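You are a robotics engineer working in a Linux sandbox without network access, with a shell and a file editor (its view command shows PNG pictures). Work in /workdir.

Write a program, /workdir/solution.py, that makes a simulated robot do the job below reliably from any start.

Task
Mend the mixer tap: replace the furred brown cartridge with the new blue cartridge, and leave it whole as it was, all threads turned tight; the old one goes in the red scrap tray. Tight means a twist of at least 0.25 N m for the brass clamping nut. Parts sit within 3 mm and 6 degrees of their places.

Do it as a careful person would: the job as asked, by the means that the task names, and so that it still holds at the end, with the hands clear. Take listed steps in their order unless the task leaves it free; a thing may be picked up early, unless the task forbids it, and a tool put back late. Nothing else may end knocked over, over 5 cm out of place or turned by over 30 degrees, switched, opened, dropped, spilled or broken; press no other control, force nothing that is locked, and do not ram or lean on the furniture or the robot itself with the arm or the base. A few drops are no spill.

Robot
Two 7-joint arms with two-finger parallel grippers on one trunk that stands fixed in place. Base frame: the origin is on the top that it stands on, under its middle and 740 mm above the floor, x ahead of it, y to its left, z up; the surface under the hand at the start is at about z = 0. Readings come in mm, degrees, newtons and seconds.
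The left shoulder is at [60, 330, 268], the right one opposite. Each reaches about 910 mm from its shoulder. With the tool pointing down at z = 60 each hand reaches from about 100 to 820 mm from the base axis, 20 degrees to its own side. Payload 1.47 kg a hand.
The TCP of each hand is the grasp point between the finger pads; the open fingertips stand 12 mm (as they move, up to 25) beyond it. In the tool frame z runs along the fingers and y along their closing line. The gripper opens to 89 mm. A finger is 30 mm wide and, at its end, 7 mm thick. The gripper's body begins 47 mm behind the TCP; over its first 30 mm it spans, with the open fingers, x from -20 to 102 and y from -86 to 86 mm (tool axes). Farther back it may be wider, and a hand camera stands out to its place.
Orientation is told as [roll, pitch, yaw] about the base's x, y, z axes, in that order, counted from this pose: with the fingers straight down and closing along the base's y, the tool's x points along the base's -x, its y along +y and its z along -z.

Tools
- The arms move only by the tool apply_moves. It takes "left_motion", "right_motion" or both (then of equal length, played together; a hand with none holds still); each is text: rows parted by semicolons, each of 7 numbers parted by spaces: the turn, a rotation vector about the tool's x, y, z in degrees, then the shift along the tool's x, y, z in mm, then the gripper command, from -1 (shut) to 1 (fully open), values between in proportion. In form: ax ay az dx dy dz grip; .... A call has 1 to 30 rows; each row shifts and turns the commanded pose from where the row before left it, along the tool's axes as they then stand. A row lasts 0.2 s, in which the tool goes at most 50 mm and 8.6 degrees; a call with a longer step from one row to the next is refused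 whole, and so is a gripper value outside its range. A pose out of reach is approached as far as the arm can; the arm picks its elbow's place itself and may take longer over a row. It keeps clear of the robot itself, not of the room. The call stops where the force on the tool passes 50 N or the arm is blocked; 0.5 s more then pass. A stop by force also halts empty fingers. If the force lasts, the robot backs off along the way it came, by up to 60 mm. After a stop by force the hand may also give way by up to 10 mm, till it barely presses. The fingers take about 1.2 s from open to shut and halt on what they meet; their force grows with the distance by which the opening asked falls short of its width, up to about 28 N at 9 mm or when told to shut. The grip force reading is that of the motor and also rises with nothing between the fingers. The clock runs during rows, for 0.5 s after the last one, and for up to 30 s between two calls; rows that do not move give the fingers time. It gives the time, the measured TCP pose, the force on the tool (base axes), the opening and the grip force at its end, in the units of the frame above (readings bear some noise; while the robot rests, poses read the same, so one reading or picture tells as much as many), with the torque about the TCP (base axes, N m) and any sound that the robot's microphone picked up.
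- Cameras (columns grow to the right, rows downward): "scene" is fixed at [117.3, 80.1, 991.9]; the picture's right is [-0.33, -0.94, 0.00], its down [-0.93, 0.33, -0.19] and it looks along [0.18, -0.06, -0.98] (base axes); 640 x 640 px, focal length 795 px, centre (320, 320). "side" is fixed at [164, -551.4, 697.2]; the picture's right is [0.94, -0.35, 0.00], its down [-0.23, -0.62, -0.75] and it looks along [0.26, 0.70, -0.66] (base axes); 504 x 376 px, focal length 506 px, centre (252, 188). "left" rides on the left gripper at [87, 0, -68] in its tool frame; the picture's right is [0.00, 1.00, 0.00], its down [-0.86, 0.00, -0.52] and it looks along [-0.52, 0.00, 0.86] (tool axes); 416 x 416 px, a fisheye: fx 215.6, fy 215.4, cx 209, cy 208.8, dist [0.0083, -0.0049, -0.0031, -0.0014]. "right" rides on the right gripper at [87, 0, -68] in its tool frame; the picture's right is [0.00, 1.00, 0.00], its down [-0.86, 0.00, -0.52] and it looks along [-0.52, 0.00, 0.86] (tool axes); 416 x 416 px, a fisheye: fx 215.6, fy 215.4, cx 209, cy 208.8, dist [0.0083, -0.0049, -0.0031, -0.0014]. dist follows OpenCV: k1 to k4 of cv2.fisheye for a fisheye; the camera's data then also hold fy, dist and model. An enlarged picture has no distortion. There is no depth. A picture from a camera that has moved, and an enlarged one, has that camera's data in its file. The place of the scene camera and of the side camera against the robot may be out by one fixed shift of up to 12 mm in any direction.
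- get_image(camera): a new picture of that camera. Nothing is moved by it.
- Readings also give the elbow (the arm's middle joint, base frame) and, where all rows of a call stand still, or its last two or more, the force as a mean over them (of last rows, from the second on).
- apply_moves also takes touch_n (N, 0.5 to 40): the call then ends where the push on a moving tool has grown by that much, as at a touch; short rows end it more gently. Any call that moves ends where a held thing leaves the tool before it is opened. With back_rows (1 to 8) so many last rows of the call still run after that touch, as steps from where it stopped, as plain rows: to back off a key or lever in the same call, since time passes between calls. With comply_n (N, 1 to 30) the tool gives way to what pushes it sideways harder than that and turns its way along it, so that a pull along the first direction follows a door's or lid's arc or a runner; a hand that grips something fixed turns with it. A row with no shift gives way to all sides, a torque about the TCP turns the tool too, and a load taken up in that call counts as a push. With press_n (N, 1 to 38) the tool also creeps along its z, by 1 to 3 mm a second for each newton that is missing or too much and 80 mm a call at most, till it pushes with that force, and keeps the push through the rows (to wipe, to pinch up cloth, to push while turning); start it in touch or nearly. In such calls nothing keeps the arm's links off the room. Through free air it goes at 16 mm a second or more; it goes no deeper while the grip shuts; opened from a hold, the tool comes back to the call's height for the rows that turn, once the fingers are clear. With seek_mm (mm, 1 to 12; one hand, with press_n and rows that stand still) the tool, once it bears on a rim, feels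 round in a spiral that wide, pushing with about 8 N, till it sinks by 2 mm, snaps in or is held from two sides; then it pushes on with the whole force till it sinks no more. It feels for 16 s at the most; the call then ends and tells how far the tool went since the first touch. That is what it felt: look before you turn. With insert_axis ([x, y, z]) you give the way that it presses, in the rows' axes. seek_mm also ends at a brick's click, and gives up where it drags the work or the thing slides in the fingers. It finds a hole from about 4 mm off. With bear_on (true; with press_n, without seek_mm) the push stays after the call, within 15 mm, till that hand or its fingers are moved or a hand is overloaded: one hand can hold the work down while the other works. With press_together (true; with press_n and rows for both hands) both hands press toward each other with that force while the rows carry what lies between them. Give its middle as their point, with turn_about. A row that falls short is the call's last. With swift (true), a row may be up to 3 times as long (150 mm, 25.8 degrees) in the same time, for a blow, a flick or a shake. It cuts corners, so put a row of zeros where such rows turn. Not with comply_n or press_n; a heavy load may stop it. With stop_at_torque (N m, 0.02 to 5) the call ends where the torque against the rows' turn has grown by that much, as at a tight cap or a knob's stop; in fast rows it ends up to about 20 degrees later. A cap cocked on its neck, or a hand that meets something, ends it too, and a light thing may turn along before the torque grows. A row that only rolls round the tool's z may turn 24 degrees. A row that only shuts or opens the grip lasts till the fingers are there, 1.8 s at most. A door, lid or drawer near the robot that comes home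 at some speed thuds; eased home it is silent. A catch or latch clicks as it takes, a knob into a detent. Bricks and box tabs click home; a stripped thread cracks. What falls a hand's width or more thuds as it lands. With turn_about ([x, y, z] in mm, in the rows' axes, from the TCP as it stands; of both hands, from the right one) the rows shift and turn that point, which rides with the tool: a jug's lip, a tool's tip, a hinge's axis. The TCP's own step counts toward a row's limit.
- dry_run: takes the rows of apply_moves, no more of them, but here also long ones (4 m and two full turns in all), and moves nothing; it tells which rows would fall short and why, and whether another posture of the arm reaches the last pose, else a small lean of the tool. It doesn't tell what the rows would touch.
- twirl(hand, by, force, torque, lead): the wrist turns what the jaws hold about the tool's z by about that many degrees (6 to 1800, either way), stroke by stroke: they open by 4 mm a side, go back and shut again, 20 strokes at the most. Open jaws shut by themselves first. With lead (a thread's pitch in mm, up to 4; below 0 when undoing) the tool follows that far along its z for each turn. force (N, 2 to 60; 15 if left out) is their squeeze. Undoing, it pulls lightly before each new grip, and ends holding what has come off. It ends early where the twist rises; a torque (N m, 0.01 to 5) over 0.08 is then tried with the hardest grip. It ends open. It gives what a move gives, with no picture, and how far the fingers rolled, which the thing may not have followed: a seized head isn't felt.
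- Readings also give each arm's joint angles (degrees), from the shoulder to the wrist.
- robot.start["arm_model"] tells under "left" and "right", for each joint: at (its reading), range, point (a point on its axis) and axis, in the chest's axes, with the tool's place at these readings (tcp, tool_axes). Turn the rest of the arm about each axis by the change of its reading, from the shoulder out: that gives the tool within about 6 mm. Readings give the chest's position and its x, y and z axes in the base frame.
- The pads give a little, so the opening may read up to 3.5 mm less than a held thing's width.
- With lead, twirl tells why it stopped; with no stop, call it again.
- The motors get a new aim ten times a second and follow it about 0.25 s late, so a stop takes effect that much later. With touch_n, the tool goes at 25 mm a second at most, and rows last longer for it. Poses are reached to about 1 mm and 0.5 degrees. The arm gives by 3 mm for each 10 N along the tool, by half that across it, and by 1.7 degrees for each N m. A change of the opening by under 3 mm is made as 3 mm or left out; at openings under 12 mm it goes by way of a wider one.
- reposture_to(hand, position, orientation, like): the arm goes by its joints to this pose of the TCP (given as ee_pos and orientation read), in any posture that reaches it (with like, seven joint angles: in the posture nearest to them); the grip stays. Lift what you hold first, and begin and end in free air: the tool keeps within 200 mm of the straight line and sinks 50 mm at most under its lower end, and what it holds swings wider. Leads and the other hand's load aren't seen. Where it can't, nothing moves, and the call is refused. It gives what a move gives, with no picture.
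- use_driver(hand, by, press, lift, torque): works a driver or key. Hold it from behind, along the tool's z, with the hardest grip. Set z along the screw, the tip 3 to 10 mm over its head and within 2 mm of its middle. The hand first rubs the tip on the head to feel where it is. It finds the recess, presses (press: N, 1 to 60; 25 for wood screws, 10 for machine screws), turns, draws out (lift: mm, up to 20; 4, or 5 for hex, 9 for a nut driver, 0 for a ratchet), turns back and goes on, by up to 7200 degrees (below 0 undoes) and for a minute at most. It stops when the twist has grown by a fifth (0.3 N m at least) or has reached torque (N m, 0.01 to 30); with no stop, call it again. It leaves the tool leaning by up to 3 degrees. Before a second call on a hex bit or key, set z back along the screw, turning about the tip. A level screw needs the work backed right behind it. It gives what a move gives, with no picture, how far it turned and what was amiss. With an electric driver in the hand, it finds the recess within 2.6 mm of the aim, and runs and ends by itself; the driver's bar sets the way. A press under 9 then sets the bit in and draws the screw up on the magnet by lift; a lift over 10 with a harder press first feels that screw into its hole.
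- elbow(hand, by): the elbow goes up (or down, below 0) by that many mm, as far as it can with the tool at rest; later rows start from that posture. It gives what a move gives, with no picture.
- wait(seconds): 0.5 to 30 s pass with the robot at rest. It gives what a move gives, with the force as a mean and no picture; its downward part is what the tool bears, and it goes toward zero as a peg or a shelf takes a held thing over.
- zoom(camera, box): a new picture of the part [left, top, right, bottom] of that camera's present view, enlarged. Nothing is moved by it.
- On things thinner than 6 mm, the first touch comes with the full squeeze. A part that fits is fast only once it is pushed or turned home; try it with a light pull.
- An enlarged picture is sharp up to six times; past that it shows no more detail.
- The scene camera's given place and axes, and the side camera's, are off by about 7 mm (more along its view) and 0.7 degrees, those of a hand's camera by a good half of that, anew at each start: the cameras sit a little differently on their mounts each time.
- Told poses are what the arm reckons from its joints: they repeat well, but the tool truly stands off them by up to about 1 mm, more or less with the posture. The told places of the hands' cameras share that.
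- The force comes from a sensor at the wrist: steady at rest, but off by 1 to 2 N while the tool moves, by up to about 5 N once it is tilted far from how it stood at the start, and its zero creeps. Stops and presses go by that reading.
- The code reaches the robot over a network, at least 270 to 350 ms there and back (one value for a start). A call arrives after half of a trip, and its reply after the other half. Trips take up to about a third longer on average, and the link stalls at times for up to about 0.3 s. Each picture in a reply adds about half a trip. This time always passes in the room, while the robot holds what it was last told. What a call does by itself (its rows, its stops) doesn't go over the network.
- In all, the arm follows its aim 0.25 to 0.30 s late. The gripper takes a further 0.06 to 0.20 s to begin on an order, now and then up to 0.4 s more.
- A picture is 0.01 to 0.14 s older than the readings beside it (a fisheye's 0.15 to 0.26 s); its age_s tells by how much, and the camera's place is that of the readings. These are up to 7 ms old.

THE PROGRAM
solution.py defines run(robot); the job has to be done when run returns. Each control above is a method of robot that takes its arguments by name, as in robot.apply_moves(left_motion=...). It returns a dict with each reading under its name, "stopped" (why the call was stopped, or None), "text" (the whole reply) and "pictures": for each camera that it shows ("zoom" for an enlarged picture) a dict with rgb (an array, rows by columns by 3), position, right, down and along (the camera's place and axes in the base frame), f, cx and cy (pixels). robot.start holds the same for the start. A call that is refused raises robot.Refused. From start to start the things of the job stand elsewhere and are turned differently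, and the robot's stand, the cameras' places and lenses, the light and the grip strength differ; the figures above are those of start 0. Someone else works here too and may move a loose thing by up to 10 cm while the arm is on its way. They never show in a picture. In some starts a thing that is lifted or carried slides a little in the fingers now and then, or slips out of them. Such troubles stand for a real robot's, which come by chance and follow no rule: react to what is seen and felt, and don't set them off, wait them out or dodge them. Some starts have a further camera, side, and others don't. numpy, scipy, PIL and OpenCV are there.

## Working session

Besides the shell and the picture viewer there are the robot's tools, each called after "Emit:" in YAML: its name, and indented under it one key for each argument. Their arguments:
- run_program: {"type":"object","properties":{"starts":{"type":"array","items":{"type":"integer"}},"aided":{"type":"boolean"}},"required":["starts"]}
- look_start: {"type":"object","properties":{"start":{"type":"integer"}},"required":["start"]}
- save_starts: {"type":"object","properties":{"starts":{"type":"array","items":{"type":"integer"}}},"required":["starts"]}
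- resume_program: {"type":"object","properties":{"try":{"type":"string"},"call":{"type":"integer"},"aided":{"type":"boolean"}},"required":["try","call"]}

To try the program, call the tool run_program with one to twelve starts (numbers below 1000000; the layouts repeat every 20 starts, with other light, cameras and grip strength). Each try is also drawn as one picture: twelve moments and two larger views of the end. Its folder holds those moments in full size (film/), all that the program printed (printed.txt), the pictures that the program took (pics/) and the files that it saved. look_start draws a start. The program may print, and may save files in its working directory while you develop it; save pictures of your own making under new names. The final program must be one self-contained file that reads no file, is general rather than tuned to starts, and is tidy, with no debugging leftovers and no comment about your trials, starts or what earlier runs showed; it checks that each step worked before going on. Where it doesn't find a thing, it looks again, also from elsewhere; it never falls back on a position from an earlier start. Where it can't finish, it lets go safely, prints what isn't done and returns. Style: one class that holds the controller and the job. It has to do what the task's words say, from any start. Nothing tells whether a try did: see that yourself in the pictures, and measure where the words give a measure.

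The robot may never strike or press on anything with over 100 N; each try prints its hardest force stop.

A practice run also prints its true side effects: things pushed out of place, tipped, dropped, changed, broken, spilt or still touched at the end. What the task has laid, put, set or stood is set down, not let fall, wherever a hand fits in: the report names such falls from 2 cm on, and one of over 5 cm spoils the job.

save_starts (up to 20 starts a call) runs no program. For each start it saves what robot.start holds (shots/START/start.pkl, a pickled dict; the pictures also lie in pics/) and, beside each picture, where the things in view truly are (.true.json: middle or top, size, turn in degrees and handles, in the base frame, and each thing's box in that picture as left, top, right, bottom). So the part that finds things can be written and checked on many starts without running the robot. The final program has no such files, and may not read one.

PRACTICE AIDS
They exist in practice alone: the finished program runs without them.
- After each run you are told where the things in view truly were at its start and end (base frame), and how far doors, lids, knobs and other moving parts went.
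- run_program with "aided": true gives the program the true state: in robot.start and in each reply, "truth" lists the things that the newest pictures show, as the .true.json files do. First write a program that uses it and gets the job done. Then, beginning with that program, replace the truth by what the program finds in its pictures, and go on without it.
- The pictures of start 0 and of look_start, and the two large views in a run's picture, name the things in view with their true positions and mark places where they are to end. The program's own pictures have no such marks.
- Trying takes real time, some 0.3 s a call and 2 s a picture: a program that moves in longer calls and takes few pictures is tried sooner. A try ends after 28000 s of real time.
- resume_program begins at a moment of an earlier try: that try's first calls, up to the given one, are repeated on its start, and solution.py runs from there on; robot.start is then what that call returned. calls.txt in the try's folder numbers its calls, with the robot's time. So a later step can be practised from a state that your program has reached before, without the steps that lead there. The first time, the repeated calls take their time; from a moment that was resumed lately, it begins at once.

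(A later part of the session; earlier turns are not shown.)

```bash
cd /workdir; cat src/a_geometry.py
```

```text
"""Mends a mixer tap: takes it apart, swaps the furred cartridge for the new one and builds it up again.

The left arm does the work and its hand camera the looking. Things are found by laying the edges of their
models on the edges in the pictures. Lengths are in mm and angles in degrees. A placement is a 4 x 4 matrix;
a stance is the hand's (x, y, z, roll, pitch, yaw). In the hand's frame z runs from the fingertips to the wrist,
y along the closing line, and the camera stands out toward -x. A part's frame has its origin in the middle of
its foot, z along its axis and x toward its key or arm.
"""
from functools import lru_cache
from types import SimpleNamespace

import cv2
import numpy as np
from numpy.linalg import inv, norm
from scipy.ndimage import distance_transform_edt, gaussian_filter1d, maximum_filter1d
from scipy.optimize import least_squares
from scipy.spatial import ConvexHull
from scipy.spatial.transform import Rotation


# ---------------------------------------------------------------- placements

def unit(v):
    return v / np.maximum(norm(v, axis=-1, keepdims=True), 1e-9)


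def pose(at=(0, 0, 0), roll=0.0, pitch=0.0, yaw=0.0):
    """A placement from a point and turns about the fixed x, y and z."""
    m = np.eye(4)
    m[:3, :3] = Rotation.from_euler('xyz', [roll, pitch, yaw], degrees=True).as_matrix()
    m[:3, 3] = at
    return m


def place(m, points):
    return np.asarray(points, float) @ m[:3, :3].T + m[:3, 3]


def nudge(at, pivot, change):
    """A placement after a shift and a turn about the pivot, both along the base axes."""
    m = np.eye(4)
    m[:3, :3] = Rotation.from_rotvec(change[3:], degrees=True).as_matrix()
    m[:3, 3] = pivot + change[:3] - m[:3, :3] @ pivot
    return m @ at


def frame(stance):
    return pose(stance[:3], *stance[3:])


def stance_of(m):
    """The stance of a hand placement, with the yaw inside the wrist's range."""
    roll, pitch, yaw = Rotation.from_matrix(m[:3, :3]).as_euler('xyz', degrees=True)
    return np.array([*m[:3, 3], roll, pitch, (yaw + 30) % 360 - 30])


def raised(stance, by):
    return np.asarray(stance, float) + [0, 0, by, 0, 0, 0]


def tilt_of(m):
    return float(np.degrees(np.arccos(np.clip(m[2, 2], -1, 1))))


def yaw_of(m):
    return float(np.degrees(np.arctan2(m[1, 0], m[0, 0])))


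def lattice(reach, step):
    """Shifts on a grid that fills the given reach along x, y and z."""
    lines = [np.arange(-int(r / step), int(r / step) + 1) * step for r in reach]
    return np.stack(np.meshgrid(*lines), 3).reshape(-1, 3).astype(float)


# ---------------------------------------------------------------- models

def lathe(profile, sides=48):
    """The rings of a turned solid; the (radius, height) profile runs out along its foot, up and in."""
    angle = np.arange(sides) * 2 * np.pi / sides
    return np.array([np.stack([r * np.cos(angle), r * np.sin(angle), np.full(sides, z)], 1) for r, z in profile])


def rounded(radius, start, inner, top):
    """A quarter ellipse in a profile, from the side wall to the top."""
    return [(inner + (radius - inner) * np.cos(a), start + (top - start) * np.sin(a))
            for a in np.linspace(0, np.pi / 2, 9)]


def block(x, y, z):
    """The rings of a box with the given ranges."""
    rim = np.array([(y[1], z[0]), (y[1], z[1]), (y[0], z[1]), (y[0], z[0])], float)
    middle = np.tile(rim.mean(0), (4, 1))
    return np.array([np.c_[np.full(4, at), ring] for ring, at in zip((middle, rim, rim, middle), np.repeat(x, 2))])


def mesh(solids, mirror=False, mark=None):
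    """The faces of some solids, and short pieces of all their edges with the normals on either side.

    A mirror is chrome; a mark is the (points, tint) of a small patch of another colour."""
    faces, normals, edges = [], [], []
    for rings in solids:
        beside = np.roll(rings, -1, 1)
        quads = np.stack([rings[:-1], beside[:-1], beside[1:], rings[1:]], 2)
        normal = unit(np.cross(quads[:, :, 2] - quads[:, :, 0], quads[:, :, 3] - quads[:, :, 1]))
        faces.append(quads.reshape(-1, 4, 3))
        normals.append(normal.reshape(-1, 3))
        edges.append(np.stack([rings[:-1], beside[:-1], np.roll(normal, 1, 0), normal], 2).reshape(-1, 4, 3))
        edges.append(np.stack([rings[:-1], rings[1:], np.roll(normal, 1, 1), normal], 2).reshape(-1, 4, 3))
    edges = np.concatenate(edges)
    span = edges[:, 1] - edges[:, 0]
    count = np.ceil(norm(span, axis=1) / 2.0).astype(int)
    which = np.repeat(np.arange(len(edges)), count)
    share = np.concatenate([(np.arange(n) + 0.5) / n for n in count if n])
    corners, sides = edges[:, 0], edges[which, 2:]
    return SimpleNamespace(
        solids=solids, mirror=mirror, mark=mark, faces=np.concatenate(faces), normals=np.concatenate(normals),
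        sides=sides, points=corners[which] + span[which] * share[:, None], steps=span[which] / count[which, None],
        sharp=np.sum(sides[:, 0] * sides[:, 1], 1) < 0.85, hull=corners[ConvexHull(corners).vertices],
        middle=(corners.min(0) + corners.max(0)) / 2, size=np.ptp(corners, axis=0))


def pinches(width, low, high, turns=range(0, 360, 15), axis=np.eye(4)):
    """Ways for the pads to meet a part along a stretch of an axis: a frame with y across, width and length."""
    return [(axis @ pose([0, 0, (low + high) / 2], yaw=turn), width, high - low) for turn in turns]


GREY, BRASS, RED = (0.03, -0.1), (0.21, -0.78), (0.85, -0.1)


def cartridge(title, tint):
    return SimpleNamespace(
        title=title, tint=tint, clarity=0.62, seat=74, entry=4, period=360, width=21, tips=42, press=5, poke=None,
        shape=mesh([lathe([(0, 0), (15, 0), (15, 35), (10.5, 35), (10.5, 62), (0, 62)]),
                    block((-4.5, 4.5), (-4.5, 4.5), (62, 78.1)), block((14.5, 18.4), (-3.25, 3.25), (9.7, 34.3))],
                   mark=(np.array([(16.7, 0, 34.4), (18.5, 0, 30), (18.5, 0, 24)]), RED)),
        lean=9, rests=[(0, 0, 1), (1, 0, 0), (1, 1.7, 0), (1, -1.7, 0), (-1, 1.7, 0), (-1, -1.7, 0)],
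        pinches=pinches(21, 36, 62) + pinches(30, 2, 34))


# tint: colour as log(red / green), log(blue / green).   clarity: how strong its edges usually show.
# seat: height of its foot in the tap.   entry: the most that it stands above that once it has gone on.
# period: the turn after which it looks the same.   width, tips: opening and fingertip height in the plain grip.
# press: force that takes it home.   poke: opening at which the fingertips can push a snap fit from above.
# lean: the tilt from which it still falls onto its foot.   rests: where "up" may be when it lies loose.
LEVER_ARM = pose([0, 0, 20], pitch=90)
PARTS = {
    'cap': SimpleNamespace(
        title='lever cap', tint=GREY, clarity=0.68, seat=162, entry=3.5, period=15, width=19, tips=2.5, press=18,
        shape=mesh([lathe([(0, 7), (5.5, 7), (5.5, 0), (9.5, 0), (9.5, 12), (7.5, 14), (0, 14)])]),
        poke=0, lean=30, rests=[(0, 0, 1), (0, 0, -1), (1, 0, 0)], pinches=pinches(19, 0, 12)),
    'lever': SimpleNamespace(
        title='lever', tint=GREY, clarity=0.5, seat=137, entry=6, period=360, width=41.5, tips=4, press=28,
        shape=mesh([lathe([(0, 0), (20.9, 0), *rounded(20.9, 19.8, 15.5, 24.9), (5, 24.9), (5, 30), (4, 31), (0, 31)]),
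                    block((15, 76.8), (-8.1, 8.1), (16.5, 22.5))],
                   mirror=True, mark=(lathe([(2, 31.1), (5.1, 28.5)], 6).reshape(-1, 3), BRASS)),
        poke=14, lean=30,
        rests=[(0, 0, 1), (-0.17, 1, 0), (-0.17, -1, 0), (-0.12, 0, -1), (-0.08, 0.47, -0.88), (-0.08, -0.47, -0.88)],
        pinches=pinches(41.5, 0, 20) + pinches(18, 26, 70, (0, 180), LEVER_ARM)
        + pinches(7, 26, 70, (90, 270), LEVER_ARM)),
    'ring': SimpleNamespace(
        title='limit ring', tint=(0.16, -1.14), clarity=0.66, seat=123, entry=4, period=15, width=36, tips=2, press=3,
        shape=mesh([lathe([(11.9, 0), (17.25, 0), (18, 0.75), (18, 11.25), (17.25, 12), (11.9, 12), (11.15, 11.25),
                           (11.15, 0.75), (11.9, 0)])]),
        poke=None, lean=45, rests=[(0, 0, 1), (1, 0, 0)], pinches=pinches(36, 0, 12)),
    'dome': SimpleNamespace(
        title='dome cover', tint=GREY, clarity=0.53, seat=82, entry=7, period=15, width=55, tips=16, press=24,
        shape=mesh([lathe([(25.2, 0), (27.7, 0), *rounded(27.7, 34.4, 21.3, 40.5), (11.85, 41.1), (11.85, 37),
                           (25.2, 37), (25.2, 0)])], mirror=True),
        poke=26, lean=25, rests=[(0, 0, 1), (0, 0, -1), (1, 0, 0)], pinches=pinches(55, 0, 34)),
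    'nut': SimpleNamespace(
        title='clamping nut', tint=BRASS, clarity=0.66, seat=86, entry=9, period=60, width=42.5, tips=6, press=4,
        shape=mesh([lathe([(23, 0), (24.7, 0), (24.7, 24), (23, 24), (23, 0)], 6),
                    lathe([(19.5, 0), (21.3, 0), (21.3, 28.4), (20.6, 29.1), (12, 29.1), (11.3, 28.4), (19.5, 26),
                           (19.5, 0)])]),
        poke=None, lean=28, rests=[(0, 0, 1), (0, 0, -1), (0, 1, 0)],
        pinches=pinches(42.5, 0, 24, range(0, 360, 60)) + pinches(49, 0, 24, range(30, 360, 60))),
    'old': cartridge('old cartridge', (0.24, -0.41)),
    'new': cartridge('new cartridge', (-0.37, 0.43)),
}
COVERS = ('cap', 'lever', 'ring', 'dome', 'nut')
PITCH, THREAD = 1.5, 4.5

BODY = [block((-60.5, 56.8), (-64.6, 64.6), (10, 22)),
        lathe([(0, 22), (27.4, 22), (27.4, 82.5), (18.65, 82.5), (18.65, 94.3), (16, 94.3), (16, 74), (0, 74)]),
        place(pose([99.5, 0, 74], pitch=-7), block((-80, 0), (-10, 10), (-18, 0)))]
TRAY = mesh([block((-55, 55), (-45, 45), (0, 4)),
             *(block(x, (-45, 45), (0, 30)) for x in ((-55, -50), (50, 55))),
             *(block((-55, 55), y, (0, 30)) for y in ((-45, -40), (40, 45)))])


@lru_cache(maxsize=None)
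def tap_shape(stack):
    """The tap's body with the given (name, yaw) parts in their seats."""
    seated = [place(pose([0, 0, PARTS[name].seat], yaw=yaw), solid)
              for name, yaw in stack for solid in PARTS[name].shape.solids]
    return mesh(BODY + seated)


def fingertip(gap):
    """How far the fingertips stand beyond the TCP."""
    return float(np.interp(gap, [0, 12, 20, 30, 40, 50, 60, 75, 89], [25, 25.6, 25.7, 25.3, 24.6, 23.3, 21.4, 17.5, 12.3]))


@lru_cache(maxsize=None)
def pads(gap):
    return mesh([block((-15.5, 15.5), (y, y + 7), (-fingertip(gap), 45)) for y in (gap / 2, -gap / 2 - 7)])


@lru_cache(maxsize=None)
def hand_points(gap):
    """Points that fill the fingers, the gripper's body, its camera and the wrist."""
    half, end = gap / 2, -fingertip(gap)
    boxes = [((-15.5, 15.5), (half, half + 7), (end, 45), 5),
             ((-12, 12), (half + 7, half + 14), (end + 13, 45), 7),
             ((-13, 13), (half + 14, half + 22), (end + 40, end + 95), 9),
             ((-13, 13), (half + 22, half + 36), (end + 52, end + 95), 9),
             ((-13, 13), (half + 36, half + 50), (end + 64, end + 95), 9),
             ((-21, 21), (0, 50), (47, 80), 10), ((-30, 30), (0, 50), (80, 120), 14),
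             ((-38, 38), (0, 50), (120, 205), 16), ((32, 57), (0, 17), (85, 125), 12),
             ((-106, -68), (0, 15), (50, 90), 10), ((-68, -20), (0, 12), (70, 100), 12),
             ((-65, 65), (0, 65), (205, 340), 22)]
    side = np.concatenate([
        np.stack(np.meshgrid(*(np.linspace(a, b, int((b - a) / step) + 2) for a, b in ranges)), 3).reshape(-1, 3)
        for *ranges, step in boxes])
    return np.concatenate([side, side * [1, -1, 1]])


@lru_cache(maxsize=None)
def hand_hull(gap):
    points = hand_points(gap)
    return points[ConvexHull(points).vertices]


# ---------------------------------------------------------------- pictures

def make_view(picture, mend=np.eye(4)):
    """A picture with its camera's placement, mended by a correction in the camera's own axes."""
    at = pose(picture['position'])
    at[:3, :3] = Rotation.from_matrix(np.array([picture['right'], picture['down'], picture['along']]).T).as_matrix()
    rgb = np.asarray(picture['rgb'], np.float32)
    level = cv2.GaussianBlur(np.log(rgb + 12), (0, 0), 1.0)
    return SimpleNamespace(
        at=at @ mend, tone=cv2.GaussianBlur(np.log(rgb + 25), (0, 0), 0.8), tint=level[..., ::2] - level[..., 1:2],
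        size=np.array(rgb.shape[1::-1]), focal=np.array([picture['f'], picture.get('fy', picture['f'])]),
        centre=np.array([picture['cx'], picture['cy']]) - 0.5,
        dist=picture['dist'] if picture.get('model') == 'fisheye' else None)


def project(view, points):
    local = (np.asarray(points, float) - view.at[:3, 3]) @ view.at[:3, :3]
    if view.dist is None:
        return view.centre + view.focal * local[..., :2] / np.maximum(local[..., 2:], 1e-6)
    angle = np.arctan2(norm(local[..., :2], axis=-1), local[..., 2])
    bent = np.maximum(angle * np.polyval([*view.dist[::-1], 1], angle ** 2), 0.9 * angle)
    return view.centre + view.focal * unit(local[..., :2]) * bent[..., None]


def sample(image, pixels):
    pixels = pixels.astype(np.float32)
    return cv2.remap(image, pixels[..., 0], pixels[..., 1], cv2.INTER_LINEAR, borderMode=cv2.BORDER_REPLICATE)


def hidden(shape, at, eye, points):
    """Which of the points a shape at this placement hides from the eye."""
    eye, points = place(inv(at), eye), place(inv(at), points)
    rays = (points - eye).astype(np.float32)
    depth = np.sum((shape.faces[:, 0] - eye) * shape.normals, 1).astype(np.float32)
    faces, normals, depth = shape.faces[depth < 0] - eye, shape.normals[depth < 0], depth[depth < 0]
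    walls = np.cross(faces, np.roll(faces, -1, 1)).astype(np.float32)
    covered = depth > (rays - 0.8 * unit(rays)) @ normals.T.astype(np.float32)
    for k in range(4):
        covered &= rays @ walls[:, k].T <= 0
    return covered.any(1)


def outline(shape, at, view, others=()):
    """Points and steps along the edges of a shape that show in a view; in chrome the horizon is one of them."""
    eye = view.at[:3, 3]
    gaze = unit(place(inv(at), eye) - shape.points)
    facing = np.einsum('nkj,nj->nk', shape.sides, gaze)
    front = facing > 0
    keep = (front[:, 0] != front[:, 1]) | (shape.sharp & front[:, 0])
    if shape.mirror:
        skyward = (2 * facing[..., None] * shape.sides - gaze[:, None]) @ at[2, :3] > -0.1
        keep |= front[:, 0] & (skyward[:, 0] != skyward[:, 1])
    points, steps = place(at, shape.points[keep]), shape.steps[keep] @ at[:3, :3].T
    for other, other_at in [(shape, at), *others]:
        seen = ~hidden(other, other_at, eye, points)
        if seen.sum() > 8:
            points, steps = points[seen], steps[seen]
    return points, steps


def edge_profiles(view, points, steps, reach):
    """How much like an edge the picture looks at each pixel across the given edge pieces."""
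    pixels = project(view, points)
    along = project(view, points + steps) - pixels
    across = unit(along)[:, ::-1] * [1, -1]
    line = pixels[:, None] + across[:, None] * np.arange(-reach, reach + 1)[:, None]
    tones = sum(sample(view.tone, line + k * unit(along)[:, None]) for k in (-3, -1, 1, 3)) / 4
    slope = norm(np.gradient(tones, axis=1), axis=2)
    crest = np.maximum(slope - gaussian_filter1d(slope, 3.0, axis=1), 0)
    inside = np.all((line > 1) & (line < view.size - 2), 2)
    return crest / (crest + 0.02) * inside, across, norm(along, axis=1) * inside[:, reach]


def leeway(shifts, turns, axes=np.eye(4)):
    """The likely errors of a guess along and about some axes, each as a row of a shift and a turn."""
    sizes = np.array([*shifts, *turns], float)
    return (np.kron(np.eye(2), axes[:3, :3].T) * sizes[:, None])[sizes > 0]


def mark_shows(shape, at, views):
    """The share of a shape's mark that is seen where it should be."""
    if shape.mark is None:
        return 0.0
    points, hits = place(at, shape.mark[0]), []
    for view in views:
        open_to_view = ~hidden(shape, at, view.at[:3, 3], points)
        hits += list((norm(sample(view.tint, project(view, points)[None])[0] - shape.mark[1], axis=1) < 0.45)[open_to_view])
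    return sum(hits) / max(len(hits), 1)


def fit(shape, at, views, freedom, others=()):
    """Lays a shape's edges on those in the views, within the freedom. Gives their strength and the placement."""
    rng = np.random.default_rng(0)
    total = np.zeros(len(freedom))
    for spread in (1.0, 0.4, 0.15):
        pivot = place(at, shape.middle)
        seen = []
        for view in views:
            points, steps = outline(shape, at, view, others)
            moves = freedom[:, None, :3] + np.cross(np.radians(freedom[:, None, 3:]), points - pivot)
            seen.append((view, points, steps, (project(view, points + moves * 0.01) - project(view, points)) * 100))
        scale = np.sqrt(np.mean(np.concatenate([np.sum(flow ** 2, (0, 2)) for *_, flow in seen])) / 2)
        reach = int(np.clip(3 * spread * scale, 8, 90))
        rows = []
        for view, points, steps, flow in seen:
            profile, across, length = edge_profiles(view, points, steps, reach)
            rows.append((profile, np.sum(flow * across, 2).T,
                         length * norm(points - view.at[:3, 3], axis=1) / view.focal[0]))
        profile, gain, length = (np.concatenate(column) for column in zip(*rows))
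        weight = length / max(length.sum(), 50.0)
        mean, cover = np.zeros(len(freedom)), np.eye(len(freedom)) * spread ** 2
        for _ in range(9):
            blur = 0.3 * np.sqrt(np.mean(np.sum(gain @ cover * gain, 1)))
            soft = gaussian_filter1d(maximum_filter1d(profile, 1 + 2 * int(blur / 2), axis=1), max(blur, 0.3), axis=1)
            tries = rng.multivariate_normal(mean, cover, 400)
            grid = np.stack(np.broadcast_arrays(tries @ gain.T + reach, np.arange(len(gain))), 2)
            worth = sample(soft.astype(np.float32), grid) @ weight - 0.002 * np.sum((tries + total) ** 2, 1)
            best = tries[np.argsort(-worth)[:40]]
            mean, cover = best.mean(0), 0.8 * np.atleast_2d(np.cov(best.T)) + 0.2 * cover
        total += mean
        at = nudge(at, pivot, mean @ freedom)
    return float(worth.max()) + 0.12 * mark_shows(shape, at, views), at


def best_fits(shape, guesses, views, freedom, others=()):
    """The fits from several guesses, the strongest first."""
    return sorted((fit(shape, at, views, freedom, others) for at in guesses), key=lambda item: -item[0])


def edge_maps(view, slack):
    """Edge strength for eight directions, stacked one below the other and widened by some pixels."""
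    du, dv = np.gradient(view.tone, axis=1), np.gradient(view.tone, axis=0)
    size = 1 + 2 * int(slack)
    maps = []
    for angle in np.arange(8) * np.pi / 8:
        c, s = np.cos(angle), np.sin(angle)
        slope = norm(du * c + dv * s, axis=2) - norm(dv * c - du * s, axis=2)
        crest = np.maximum(slope - cv2.GaussianBlur(np.maximum(slope, 0), (0, 0), 3.0), 0)
        strength = cv2.GaussianBlur((crest / (crest + 0.03)).astype(np.float32), (0, 0), 0.7)
        strength = cv2.GaussianBlur(cv2.dilate(strength, np.ones((size, size))), (0, 0), 0.3 + slack / 2)
        strength[[0, -1]] = strength[:, [0, -1]] = 0
        maps.append(strength)
    return np.concatenate(maps)


def sweep(shape, guesses, view, shifts, step, others=()):
    """Tries each guess at each shift, which lie a step apart; gives their best places, the strongest first."""
    distance = norm(place(guesses[0], shape.middle) - view.at[:3, 3])
    maps = edge_maps(view, 0.5 * step * view.focal[0] / distance)
    found = []
    for at in guesses:
        points, steps = outline(shape, at, view, others)
        along = project(view, points + steps) - project(view, points)
        run = np.cumsum(norm(along, axis=1))
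        pick = np.searchsorted(run, (np.arange(120) + 0.5) / 120 * run[-1])
        pixels = np.clip(project(view, points[pick] + shifts[:, None]), 0, view.size - 1)
        pixels[..., 1] += np.round(np.arctan2(-along[pick, 0], along[pick, 1]) * 8 / np.pi) % 8 * view.size[1]
        worth = sample(maps, pixels).mean(1)
        found.append((worth.max(), pose(shifts[worth.argmax()]) @ at))
    return [at for _, at in sorted(found, key=lambda item: -item[0])]


def has_tint(part, at, view):
    """Whether a fair share of a part's model lies on its colour."""
    pixels = project(view, place(at, part.shape.points[::7]))
    return np.percentile(norm(sample(view.tint, pixels[None])[0] - part.tint, axis=1), 20) < 0.27


# ---------------------------------------------------------------- maps of the top

CELL = 2.0
GRID = np.stack(np.meshgrid(np.arange(-80, 760, CELL), np.arange(-460, 740, CELL), indexing='ij'), 2)
BOARD_TOP = 10.0


def cells(points):
    index = np.round((np.asarray(points)[..., :2] - GRID[0, 0]) / CELL).astype(int)
    return tuple(np.moveaxis(np.clip(index, 0, np.array(GRID.shape[:2]) - 1), -1, 0))


def level_pixels(view, z):
    """The pixel of each map cell at a height, and whether it shows in the wide view above the fingers."""
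    pixels = project(view, np.dstack([GRID, np.full(GRID.shape[:2], z)]))
    return pixels, (norm(pixels - view.centre, axis=2) < 0.49 * view.size[0]) & (pixels[..., 1] < 0.6 * view.size[1])


def covered_by(view, things):
    """The pixels of a view that some (shape, placement) things take up."""
    mask = np.zeros(view.size[::-1], np.uint8)
    for shape, at in things:
        for solid in shape.solids:
            corners = project(view, place(at, solid.reshape(-1, 3)))
            cv2.fillConvexPoly(mask, cv2.convexHull(np.round(corners).astype(np.int32)), 1)
    return cv2.dilate(mask, np.ones((7, 7))).astype(np.float32)


def largest_box(mask):
    """The placement and the sides, the longer along x, of the rectangle round a map's largest patch."""
    mask = cv2.morphologyEx(mask.astype(np.uint8), cv2.MORPH_OPEN, np.ones((4, 4)))
    count, labels, stats, _ = cv2.connectedComponentsWithStats(mask)
    if count < 2:
        return np.eye(4), np.zeros(2)
    patch = labels == 1 + stats[1:, cv2.CC_STAT_AREA].argmax()
    centre, sides, turn = cv2.minAreaRect(GRID[patch].astype(np.float32))
    return pose([*centre, 0], yaw=turn + 90 * (sides[0] < sides[1])), np.array(sorted(sides)[::-1])


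def within(at, sides):
    """The map cells inside a rectangle."""
    return np.all(np.abs((GRID - at[:2, 3]) @ at[:2, :2]) < np.asarray(sides) / 2, 2)


def heights(shape, at):
    """The height of a shape's top over each map cell, a little widened."""
    faces = place(at, shape.faces[shape.normals @ at[2, :3] > 0.02])
    tops = faces[..., 2].max(1)
    corners = np.stack(cells(faces)[::-1], 2).astype(np.int32)
    layer = np.zeros(GRID.shape[:2], np.float32)
    for k in np.argsort(tops):
        cv2.fillConvexPoly(layer, corners[k], float(tops[k]))
    return cv2.dilate(layer, np.ones((3, 3)))


def headroom(points, relief):
    """How far the lowest of some points stays above a map of heights."""
    return float(np.min(points[:, 2] - relief[cells(points)]))


def peaks(score, apart, least, most):
    """The places of a map's highest peaks that lie some way apart."""
    score, found = score.copy(), []
    while len(found) < most and score.max() > least:
        found.append(GRID[np.unravel_index(score.argmax(), score.shape)])
        score[norm(GRID - found[-1], axis=2) < apart] = -np.inf
    return found


# ---------------------------------------------------------------- grips

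LEANS = np.array([(roll, pitch) for roll in range(-60, 61, 5) for pitch in range(-25, 76, 5)], float)


def opening(width):
    return int(round(width)) + 16


def plain_grip(part, turn):
    """A part's placement in a hand that holds it from straight above; at no turn its x faces the camera."""
    return pose([0, 0, -fingertip(part.width) - part.tips], yaw=180 + turn)


def best_lean(part, grasp, width):
    """The hand's roll and pitch that set a held part down nearest to upright, and how poor that is.

    A part that can't be brought near enough for its weight to stand it up is laid on its side."""
    x, y, z = grasp[:3, 2]
    exact = np.degrees([np.arctan2(y, z), -np.arcsin(np.clip(x, -1, 1))])
    leans = np.vstack([np.clip(exact, LEANS.min(0), LEANS.max(0)), LEANS])
    roll, pitch = np.radians(leans).T
    ups = np.stack([-np.sin(pitch), np.cos(pitch) * np.sin(roll), np.cos(pitch) * np.cos(roll)])
    lowest = (place(grasp, part.shape.hull[::3]) @ ups).min(0)
    drop = np.maximum(lowest + 1 - (hand_hull(opening(width)) @ ups).min(0), 0)
    tilt = np.degrees(np.arccos(np.clip(grasp[:3, 2] @ ups, -1, 1)))
    kind = np.min([1.5 * (tilt / part.lean) ** 2, 5 + ((tilt - 88) / 10) ** 2, 10 + ((tilt - 180) / 30) ** 2], 0)
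    cost = (kind + 0.3 * drop + 0.06 * (place(grasp, part.shape.middle) @ ups - lowest)
            + (leans[:, 0] / 70) ** 2 + (leans[:, 1] / 90) ** 2)
    return float(cost.min()), leans[cost.argmin()]


def other_grips(part, at, rng):
    """Grips from all sides on a part as it lies, as (part in hand, width), the best for standing it up first."""
    floor = place(at, part.shape.hull)[:, 2].min()
    found = []
    for _ in range(6000):
        across, width, length = part.pinches[rng.integers(len(part.pinches))]
        towards = across @ pose(pitch=rng.uniform(0, 360))
        up = (at @ towards)[2, :3]
        if up[2] < 0.25 or abs(up[1]) > 0.8 or up[0] > 0.45:
            continue
        end = fingertip(width)
        for side, depth in rng.uniform((-22, -10), (22, 30), (3, 2)):
            grasp = inv(towards @ pose([side, 0, end - depth]))
            line = place(grasp @ across, np.outer(np.arange(-length / 2, length / 2, 0.5), [0, 0, 1]))
            cover = 0.5 * np.sum((np.abs(line[:, 0]) < 14.5) & (line[:, 2] > 1.5 - end) & (line[:, 2] < 25))
            if cover < 3 or place(at @ inv(grasp), hand_hull(opening(width)))[:, 2].min() < floor + 1.5:
                continue
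            x, y, z = place(grasp, part.shape.points[::5]).T
            if np.any((z > 42) | ((np.abs(x) < 17.5) & (z > -end - 2) & (np.abs(y) > width / 2 + 1))):
                continue
            cost = best_lean(part, grasp, width)[0] + 8 / cover + up[0] ** 2 / 2 + up[1] ** 2
            found.append((cost, grasp, width))
    return [(grasp, width) for _, grasp, width in sorted(found, key=lambda item: item[0])]
```

```bash
cd /workdir; sed -n 1,390p src/b_class.py
```

```text
# ---------------------------------------------------------------- the job

OPEN = 89
TOOL = np.diag([-1.0, 1.0, -1.0, 1.0])
SHOULDER = np.array([60.0, 330.0])
RIGHT_REST = np.array([250.0, -420.0, 420.0])
LOOKOUTS = np.array([(370, 110, 340, 0, 0, 0), (300, -60, 340, 0, 0, 90), (320, 380, 340, 0, 0, 90)], float)
TIGHT = 0.45


class TapMender:
    """Controls the robot and does the job.

    A LookupError means that a try failed and is to be made anew; a RuntimeError that the job can't go on."""

    def __init__(self, robot):
        self.robot = robot
        self.rng = np.random.default_rng(0)
        self.reading = robot.start
        self.seen = np.array([*self.reading['left_ee_pos'], *self.reading['left_orientation']])
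        self.aim = self.seen.copy()
        self.gap = OPEN
        self.lens = None
        self.mend = np.eye(4)
        self.lookouts = []
        self.bare = self.ground = np.zeros(GRID.shape[:2], np.float32)
        self.board = None
        self.tap = None
        self.tray = None
        self.stack = dict.fromkeys(('old', *COVERS), 0)
        self.places = {}
        self.held = None
        self.grasp = None
        self.nut_yaw = 0.0

    # ------------------------------------------------------------ moving

    def rows(self, start, end, count):
        frames = [frame(stance) for stance in np.linspace(start, end, count + 1)]
        steps = [TOOL @ inv(a) @ b @ TOOL for a, b in zip(frames, frames[1:])]
        return [[*Rotation.from_matrix(step[:3, :3]).as_rotvec(degrees=True), *step[:3, 3]] for step in steps]

    @staticmethod
    def motion(rows, gap):
        return '; '.join(' '.join(f'{value:.4f}' for value in (*row, 2 * gap / OPEN - 1)) for row in rows)

    def play(self, rows, end, **options):
        """Runs rows that lead to a stance and follows where the arm's aim then is; gives why they stopped."""
        reply = self.reading = self.robot.apply_moves(left_motion=self.motion(rows, self.gap), **options)
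        self.seen = np.array([*reply['left_ee_pos'], *reply['left_orientation']])
        middle = (self.aim[5] + end[5]) / 2
        self.seen[5] = middle + (self.seen[5] - middle + 180) % 360 - 180
        error = self.seen - end
        gain = np.where(np.abs(error) > (1.2, 1.2, 1.2, 0.8, 0.8, 0.8), 1.0, (0.35, 0.35, 0.35, 0.2, 0.2, 0.2))
        if norm(reply['left_force']) > 4 and not reply['stopped']:
            gain[:3] = 0
        if reply['stopped'] or 'press_n' in options:
            gain[2] = 1
        self.aim = end + gain * error
        if self.held:
            self.check_held()
        return reply['stopped']

    def check_held(self):
        """Raises a LookupError if the held part is gone from the fingers."""
        if 'left the tool' in (self.reading['stopped'] or ''):
            self.reading = {**self.robot.wait(seconds=1.5), 'stopped': self.reading['stopped']}
        if self.reading['left_finger_gap'] < 3:
            name = self.let_loose()
            self.move(raised(self.aim, 30), step=15)
            raise LookupError(f'the {PARTS[name].title} slipped out of the fingers')

    def move(self, to, step=40.0, **options):
        """Goes straight to a stance in rows of some length; gives why it was stopped."""
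        while True:
            span = to - self.aim
            count = int(max(norm(span[:3]) / step, np.abs(span[3:]).sum() / 8.3)) + 1
            now = min(count, 30)
            end = self.aim + span * now / count
            stopped = self.play(self.rows(self.aim, end, now), end, **options)
            if stopped and 'left the tool' in stopped:
                continue
            if stopped or now == count:
                return stopped

    def spin(self, by, rise=0.0, step=15.0, **options):
        """Turns the hand about its own axis, counter-clockwise seen from above."""
        count = int(np.ceil(abs(by) / step))
        return self.play([[0, 0, -by / count, 0, 0, -rise / count]] * count, self.aim + [0, 0, rise, 0, 0, by], **options)

    def jaws(self, gap):
        self.gap = gap
        self.play([[0] * 6], self.aim)

    def press(self, force):
        """Pushes along the hand's axis; tells whether something was heard to snap home."""
        self.play([[0] * 6] * 8, self.aim, press_n=force)
        return 'snap' in self.reading['text']

    def swept(self, stance, gap=None):
        """Points of the hand, and of what it holds, at a stance."""
        points = hand_points(int(self.reading['left_finger_gap']) if gap is None else gap)
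        if self.held:
            points = np.concatenate([points, place(self.grasp, PARTS[self.held].shape.points[::9])])
        return place(frame(stance), points)

    def route(self, to):
        """Stances that lead up, over everything on the way and down to a stance."""
        relief = np.maximum(self.relief(), 75)
        way = np.linspace(self.aim, to, 30)
        height = 20 + max(stance[2] - headroom(self.swept(stance), relief) for stance in way)
        stances = [self.aim, raised(self.aim, max(height - self.aim[2], 0)), raised(to, max(height - to[2], 0)), to]
        return [b for a, b in zip(stances, stances[1:]) if np.abs(b - a).max() > 0.5]

    def reaches(self, to, *further):
        """Whether the arm can follow the route to a stance and go on from there."""
        stances = [self.aim, *self.route(to), *further]
        rows = [row for a, b in zip(stances, stances[1:])
                for row in self.rows(a, b, 3 + int(abs(b[5] - a[5]) / 30))]
        return not rows or 'fall short' not in self.robot.dry_run(left_motion=self.motion(rows, self.gap))['text']

    def travel(self, to, gap=None):
        """Follows the route to a stance, gently when loaded; an empty hand takes on a new opening on the way."""
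        for stance in self.route(to):
            upward = norm(stance[:2] - self.aim[:2]) < 5 and stance[2] > self.aim[2]
            if gap is not None and not upward:
                self.gap = gap
            if self.move(stance, step=(14 if upward else 25) if self.held else 40):
                raise LookupError('the hand met something on its way')
        if gap is not None and abs(self.reading['left_finger_gap'] - gap) > 4:
            self.jaws(gap)

    def get_ready(self):
        """Takes the right arm out of the way and gives the left one a posture with room for its wrist."""
        right = frame([*self.reading['right_ee_pos'], *self.reading['right_orientation']]) @ TOOL
        way = place(inv(right), RIGHT_REST)
        count = int(norm(way) / 45) + 1
        self.robot.apply_moves(right_motion=self.motion([[0, 0, 0, *way / count]] * count, OPEN))
        self.move(np.array([*self.aim[:2], 420, 0, 0, 0]))
        if self.reading['left_joint angles'][0] < 20:
            self.reading = self.robot.reposture_to(hand='left', position=[360, 260, 420], orientation=[0, 0, 0],
                                                   like=[65, -42, -30, 115, -20, 100, -140])
            self.aim = np.array([*self.reading['left_ee_pos'], *self.reading['left_orientation']])

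    # ------------------------------------------------------------ what is where

    def things(self, without=None):
        """The (shape, placement) of the tap, the tray and the loose parts, as far as they are known."""
        things = [(PARTS[name].shape, at) for name, at in self.places.items() if name != without]
        if self.tap is not None:
            things.append((tap_shape(tuple(self.stack.items())), self.tap))
        if self.tray is not None:
            things.append((TRAY, self.tray))
        return things

    def relief(self, without=None, ground=None):
        """The height of whatever stands on each map cell."""
        layers = [heights(shape, at) for shape, at in self.things(without)]
        return np.max([self.ground if ground is None else ground, *layers], 0)

    def stack_top(self):
        return tap_shape(tuple(self.stack.items())).hull[:, 2].max()

    def over_tap(self, at):
        x, y, z = place(inv(self.tap), at[:3, 3])
        return np.hypot(x, y) < 35 and z > 60

    def let_loose(self):
        """Notes that the held part now lies about where the hand has it."""
        name, self.held = self.held, None
        self.places[name] = frame(self.seen) @ self.grasp
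        return name

    def free_spots(self):
        """Places on the board with the most room round them."""
        taken = (self.relief() > BOARD_TOP + 1) | ~self.board | (norm(GRID - SHOULDER, axis=2) < 255)
        room = np.minimum(distance_transform_edt(~taken) * CELL, 65)
        return peaks(room - 0.04 * norm(GRID - self.tap[:2, 3], axis=2), 45, 15, 8)

    # ------------------------------------------------------------ looking

    def look(self):
        picture = self.robot.get_image(camera='left')['pictures']['left']
        self.lens = make_view(picture)
        self.lens.mount = inv(frame(self.seen)) @ self.lens.at
        return make_view(picture, self.mend)

    def look_closely(self, point, radius):
        """An enlarged view of what lies round a point."""
        self.lens.at = frame(self.seen) @ self.lens.mount @ self.mend
        half = np.clip(self.lens.focal[0] * np.arctan(radius / norm(point - self.lens.at[:3, 3])), 35, 130)
        centre = np.clip(project(self.lens, point), half + 1, self.lens.size - half - 1)
        box = [int(value) for value in (*(centre - half), *(centre + half))]
        return make_view(self.robot.zoom(camera='left', box=box)['pictures']['zoom'], self.mend)

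    def stand_over(self, spot, name=None, yaw=None, aside=0, apart=False):
        """Brings the hand over a spot so that its camera has a free sight of it.

        With aside the hand stands that far beyond the spot; with apart it looks from another side than now."""
        relief, sight = self.relief(), self.relief(without=name)
        wish = np.clip(self.aim[5] if yaw is None else yaw, 15, 285)
        options = []
        for turn in range(15, 300, 15):
            for beyond in (aside, 85 - aside):
                stance = np.array([*place(pose(spot, yaw=turn), [beyond, 0, 0])[:2], spot[2] + 100, 0, 0, turn])
                stance = raised(stance, max(20 - headroom(self.swept(stance), np.maximum(relief, 75)), 0))
                eye = (frame(stance) @ self.lens.mount)[:3, 3]
                blocked = headroom(np.linspace(spot, eye, 40)[5:], sight) < 0
                same_side = apart and abs((turn - self.aim[5] + 180) % 360 - 180) < 70
                cost = stance[2] + 0.1 * abs(turn - wish) + 200 * blocked + 400 * same_side + 25 * (beyond != aside)
                options.append((cost, stance))
        for _, stance in sorted(options, key=lambda option: option[0])[:24]:
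            if self.reaches(stance):
                self.travel(stance, None if self.held else OPEN)
                return True
        return False

    def spot_tap(self):
        """Finds the tap roughly, from the first lookout that shows it."""
        shape = tap_shape(tuple(self.stack.items()))
        for stance in LOOKOUTS:
            self.travel(stance)
            view = self.look()
            guesses = [pose([*stance[:2], 0], yaw=yaw) for yaw in range(0, 360, 12)]
            guesses = sweep(shape, guesses, view, lattice((200, 260, 0), 7), 7)[:4]
            worth, at = best_fits(shape, guesses, [view], leeway((5, 5, 8), (0, 0, 4)))[0]
            if worth > 0.35:
                self.tap = pose([*at[:2, 3], 0], yaw=yaw_of(at))
                return
        raise RuntimeError('the tap was not found')

    def tap_stance(self, turn=0.0, height=225.0):
        """The stance over the tap; at no turn the camera is on the side of the spout."""
        return stance_of(self.tap @ pose([0, 0, height], yaw=180 + turn))

    def calibrate(self):
        """Finds how the camera truly sits on the hand, from views of the tap's cap from five sides."""
        cap = PARTS['cap']
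        middle = np.array([0, 0, cap.seat + 10.0])
        for _ in range(3):
            sights = []
            for x, z, *turns in ((0, 225, 0, 0, 0), (0, 225, 0, 0, 100), (0, 225, 0, 0, 200),
                                 (0, 235, 0, -20, 200), (40, 260, 15, 0, 100)):
                self.travel(np.array([self.tap[0, 3] + x, self.tap[1, 3], z, *turns]))
                view = self.look_closely(place(self.tap, middle), 36)
                guess = self.tap @ pose([0, 0, cap.seat])
                guess = sweep(cap.shape, [guess], view, lattice((22, 22, 0), 1.2), 1.2)[0]
                at = fit(cap.shape, guess, [view], leeway((2, 2, 3), (0, 0, 0)))[1]
                sights.append((view.at @ inv(self.mend), place(inv(view.at) @ at, [0, 0, 10])))

            def misses(x):
                errors = [place(inv(told @ frame(x[:6])), x[6:] + middle) - seen for told, seen in sights]
                errors = [e - 0.7 * unit(seen) * (e @ unit(seen)) for e, (_, seen) in zip(errors, sights)]
                return np.r_[np.concatenate(errors) / 0.15, x[:3] / 6, x[3:6] / 0.4, x[8] / 0.5]

            result = least_squares(misses, np.r_[np.zeros(6), self.tap[:3, 3]], loss='soft_l1', f_scale=3)
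            self.mend, self.tap = frame(result.x[:6]), pose(result.x[6:], yaw=yaw_of(self.tap))
            if np.abs(result.fun[:15]).max() < 5:
                return
        raise RuntimeError('the hand camera could not be calibrated')

    def survey(self):
        """Maps the board and what stands about it, and keeps the views for telling later what has changed."""
        for stance in LOOKOUTS:
            self.travel(stance)
            self.lookouts.append((stance, self.look()))
        maps = []
        for _, view in self.lookouts:
            pixels, shows = level_pixels(view, BOARD_TOP / 2)
            rough = norm(view.tone - cv2.GaussianBlur(view.tone, (0, 0), 3), axis=2)
            maps.append((sample(view.tint, pixels), sample(rough, pixels) < 0.06, shows))

        def plain(near):
            """The cells that some view shows smooth and in the usual colour of the given ones."""
            return np.any([shows & smooth & (norm(tint - np.median(tint[near & shows], 0), axis=2) < 0.04)
                           for tint, smooth, shows in maps if np.any(near & shows)], 0)

        at, sides = largest_box(plain(within(self.tap, (190, 400)) & ~within(self.tap, (220, 180))))
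        self.board = within(at, sides + 6)
        table = plain(within(at, sides + 160) & ~within(at, sides + 30)) | within(at, sides + 16)
        self.bare = BOARD_TOP * self.board.astype(np.float32)
        for centre, radius in (((0, 0), 62), (SHOULDER, 75), (SHOULDER * [1, -1], 75)):
            self.bare[norm(GRID - centre, axis=2) < radius] = 110
        self.ground = self.bare
        self.tray = next(filter(lambda at: at is not None, (self.tray_in(view) for _, view in self.lookouts)), None)
        if self.tray is not None:
            table |= within(self.tray, TRAY.size[:2] + 50)
        shown = np.any([shows for *_, shows in maps], 0)
        clutter = cv2.morphologyEx((shown & ~table).astype(np.uint8), cv2.MORPH_OPEN, np.ones((21, 21)))
        clutter = (cv2.morphologyEx(clutter, cv2.MORPH_CLOSE, np.ones((21, 61))) > 0) & ~self.board
        self.ground = np.maximum(self.bare, self.clutter_heights(clutter, maps[0][0]))

    @staticmethod
    def clutter_heights(clutter, tint):
        """A safe guess at heights: coloured patches are heaps of cloth, pale ones stand up and lean back."""
        cloth = cv2.morphologyEx((norm(tint - GREY, axis=2) > 0.25).astype(np.uint8), cv2.MORPH_OPEN, np.ones((21, 21)))
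        cloth = distance_transform_edt(1 - cloth) * CELL < 40
        heap = np.minimum(1.5 * CELL * distance_transform_edt(clutter), 90)
        depth = np.cumsum(clutter & ~cloth & (GRID[..., 0] > 300), 0) * CELL
        return np.maximum(heap, np.minimum(1.8 * depth, 280) * clutter).astype(np.float32)

    def tray_in(self, view):
        """The tray's placement, if a wide view shows the whole of it."""
        pixels, shows = level_pixels(view, BOARD_TOP + 25)
        red, blue = np.moveaxis(sample(view.tint, pixels) - RED, 2, 0)
        at, sides = largest_box(shows & (red > -0.4) & (np.abs(blue) < 0.25))
        if np.abs(sides - TRAY.size[:2]).max() > 20:
            return None
        return pose([0, 0, min(self.bare[within(at, sides - 20)].max(), BOARD_TOP)]) @ at

    def find_tray(self):
        """Measures the tray from straight above it."""
        lookouts = list(LOOKOUTS)
        for _ in range(8):
            last = self.tray
            if last is None or not self.stand_over(last[:3, 3] + [0, 0, 50], aside=85):
                if not lookouts:
                    break
                self.travel(lookouts.pop(0))
            self.tray = self.tray_in(self.look())
            if last is not None and self.tray is not None and norm(self.tray[:2, 3] - last[:2, 3]) < 25:
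                return
        if self.tray is None:
            raise LookupError('the tray was not found')

    def measure_tap(self):
        """Measures the tap from where the hand is over it; gives the view."""
        shape = tap_shape(tuple(self.stack.items()))
        others = [(PARTS[name].shape, at) for name, at in self.places.items() if self.over_tap(at)]
        if self.held:
            others.append((PARTS[self.held].shape, frame(self.seen) @ self.grasp))
        view = self.look_closely(place(self.tap, [0, 0, 0.6 * self.stack_top() + 25]), 62)
        worth, at = fit(shape, self.tap, [view], leeway((1.5, 1.5, 0), (0, 0, 1)), others)
        if worth < 0.35:
            guesses = [self.tap @ pose(yaw=yaw) for yaw in range(-24, 25, 6)]
            guesses = sweep(shape, guesses, view, lattice((40, 40, 0), 2), 2)[:3]
            worth, at = best_fits(shape, [at, *guesses], [view], leeway((2, 2, 0), (0, 0, 3)), others)[0]
        if worth < 0.25:
            self.spot_tap()
            raise LookupError('the tap was not where it had been')
        self.tap = at
        return view

    def find_on_tap(self, name):
        """The placement of a part that sits somewhere on the tap's stem, or None."""
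        part = PARTS[name]
        self.travel(self.tap_stance(), OPEN)
        views = [self.measure_tap()]
        others = [(tap_shape(tuple(self.stack.items())), self.tap)]
        turns = np.arange(0, part.period, 15)
        seats = [self.tap @ pose([0, 0, part.seat], yaw=turn) for turn in turns]
        seats = sweep(part.shape, seats, views[0], np.zeros((1, 3)), 2, others)[:4]
        worth, at = best_fits(part.shape, seats, views, leeway((0.4, 0.4, 2), (0.5, 0.5, 5 * (len(turns) > 1))), others)[0]
        if worth > 0.85 * part.clarity:
            return at
        span = (self.stack_top() - part.seat) / 2
        tilts = [np.eye(4)] + [pose(yaw=side) @ pose(pitch=13) @ pose(yaw=-side) for side in range(0, 360, 60)]
        guesses = [self.tap @ pose([0, 0, part.seat + span]) @ tilt @ pose(yaw=turn) for tilt in tilts for turn in turns]
        guesses = sweep(part.shape, guesses, views[0], lattice((6, 6, span + 4), 2), 2)[:6]
        self.travel(self.tap_stance(90))
        views.append(self.look_closely(place(self.tap, [0, 0, part.seat + span + part.shape.middle[2]]), 62))
        worth, at = best_fits(part.shape, [at, *guesses], views, leeway((2, 2, 3), (4, 4, 5 * (len(turns) > 1))), others)[0]
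        return at if worth > 0.6 * part.clarity and has_tint(part, at, views[0]) else None

    def examine(self, name, spot, yaw=180.0):
        """Looks for a part near a spot, in each way that it can lie; gives the edges' strength and its placement."""
        part, shape = PARTS[name], PARTS[name].shape
        relief = self.relief(without=name)
        around = relief[cells(spot + lattice((20, 20, 0), 10)[:, :2])]
        levels, counts = np.unique(np.minimum(np.round(around / 2) * 2, 40), return_counts=True)
        floors = levels[np.argsort(-counts)[:2]]
        centre = np.array([*spot, floors[0] + shape.size.min() / 2])
        if not self.stand_over(centre, name, stance_of(pose(yaw=yaw + 180))[5]):
            return 0.0, None
        view = self.look_closely(centre, norm(shape.size) / 2 + 35)
        guesses = []
        for rest in part.rests:
            lying = pose()
            lying[:3, :3] = Rotation.align_vectors([0, 0, 1], rest)[0].as_matrix()
            lying[:3, 3] = -np.array([*place(lying, shape.middle)[:2], place(lying, shape.hull)[:, 2].min()])
            turns = yaw + np.arange(0, part.period if rest[:2] == (0, 0) else 360, 15)
            tries = [pose([*spot, floor], yaw=turn) @ lying for floor in floors for turn in turns]
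            guesses += sweep(shape, tries, view, lattice((39, 39, 0), 3), 3)[:4]
        others = [(other, at) for other, at in self.things(without=name) if norm(at[:2, 3] - spot) < 150]
        found = best_fits(shape, guesses, [view], leeway((2, 2, 1), (3, 3, 5)), others)
        found = [(worth, at) for worth, at in found if has_tint(part, at, view)]
        if not found or found[0][0] < 0.45 * part.clarity:
            return 0.0, None
```

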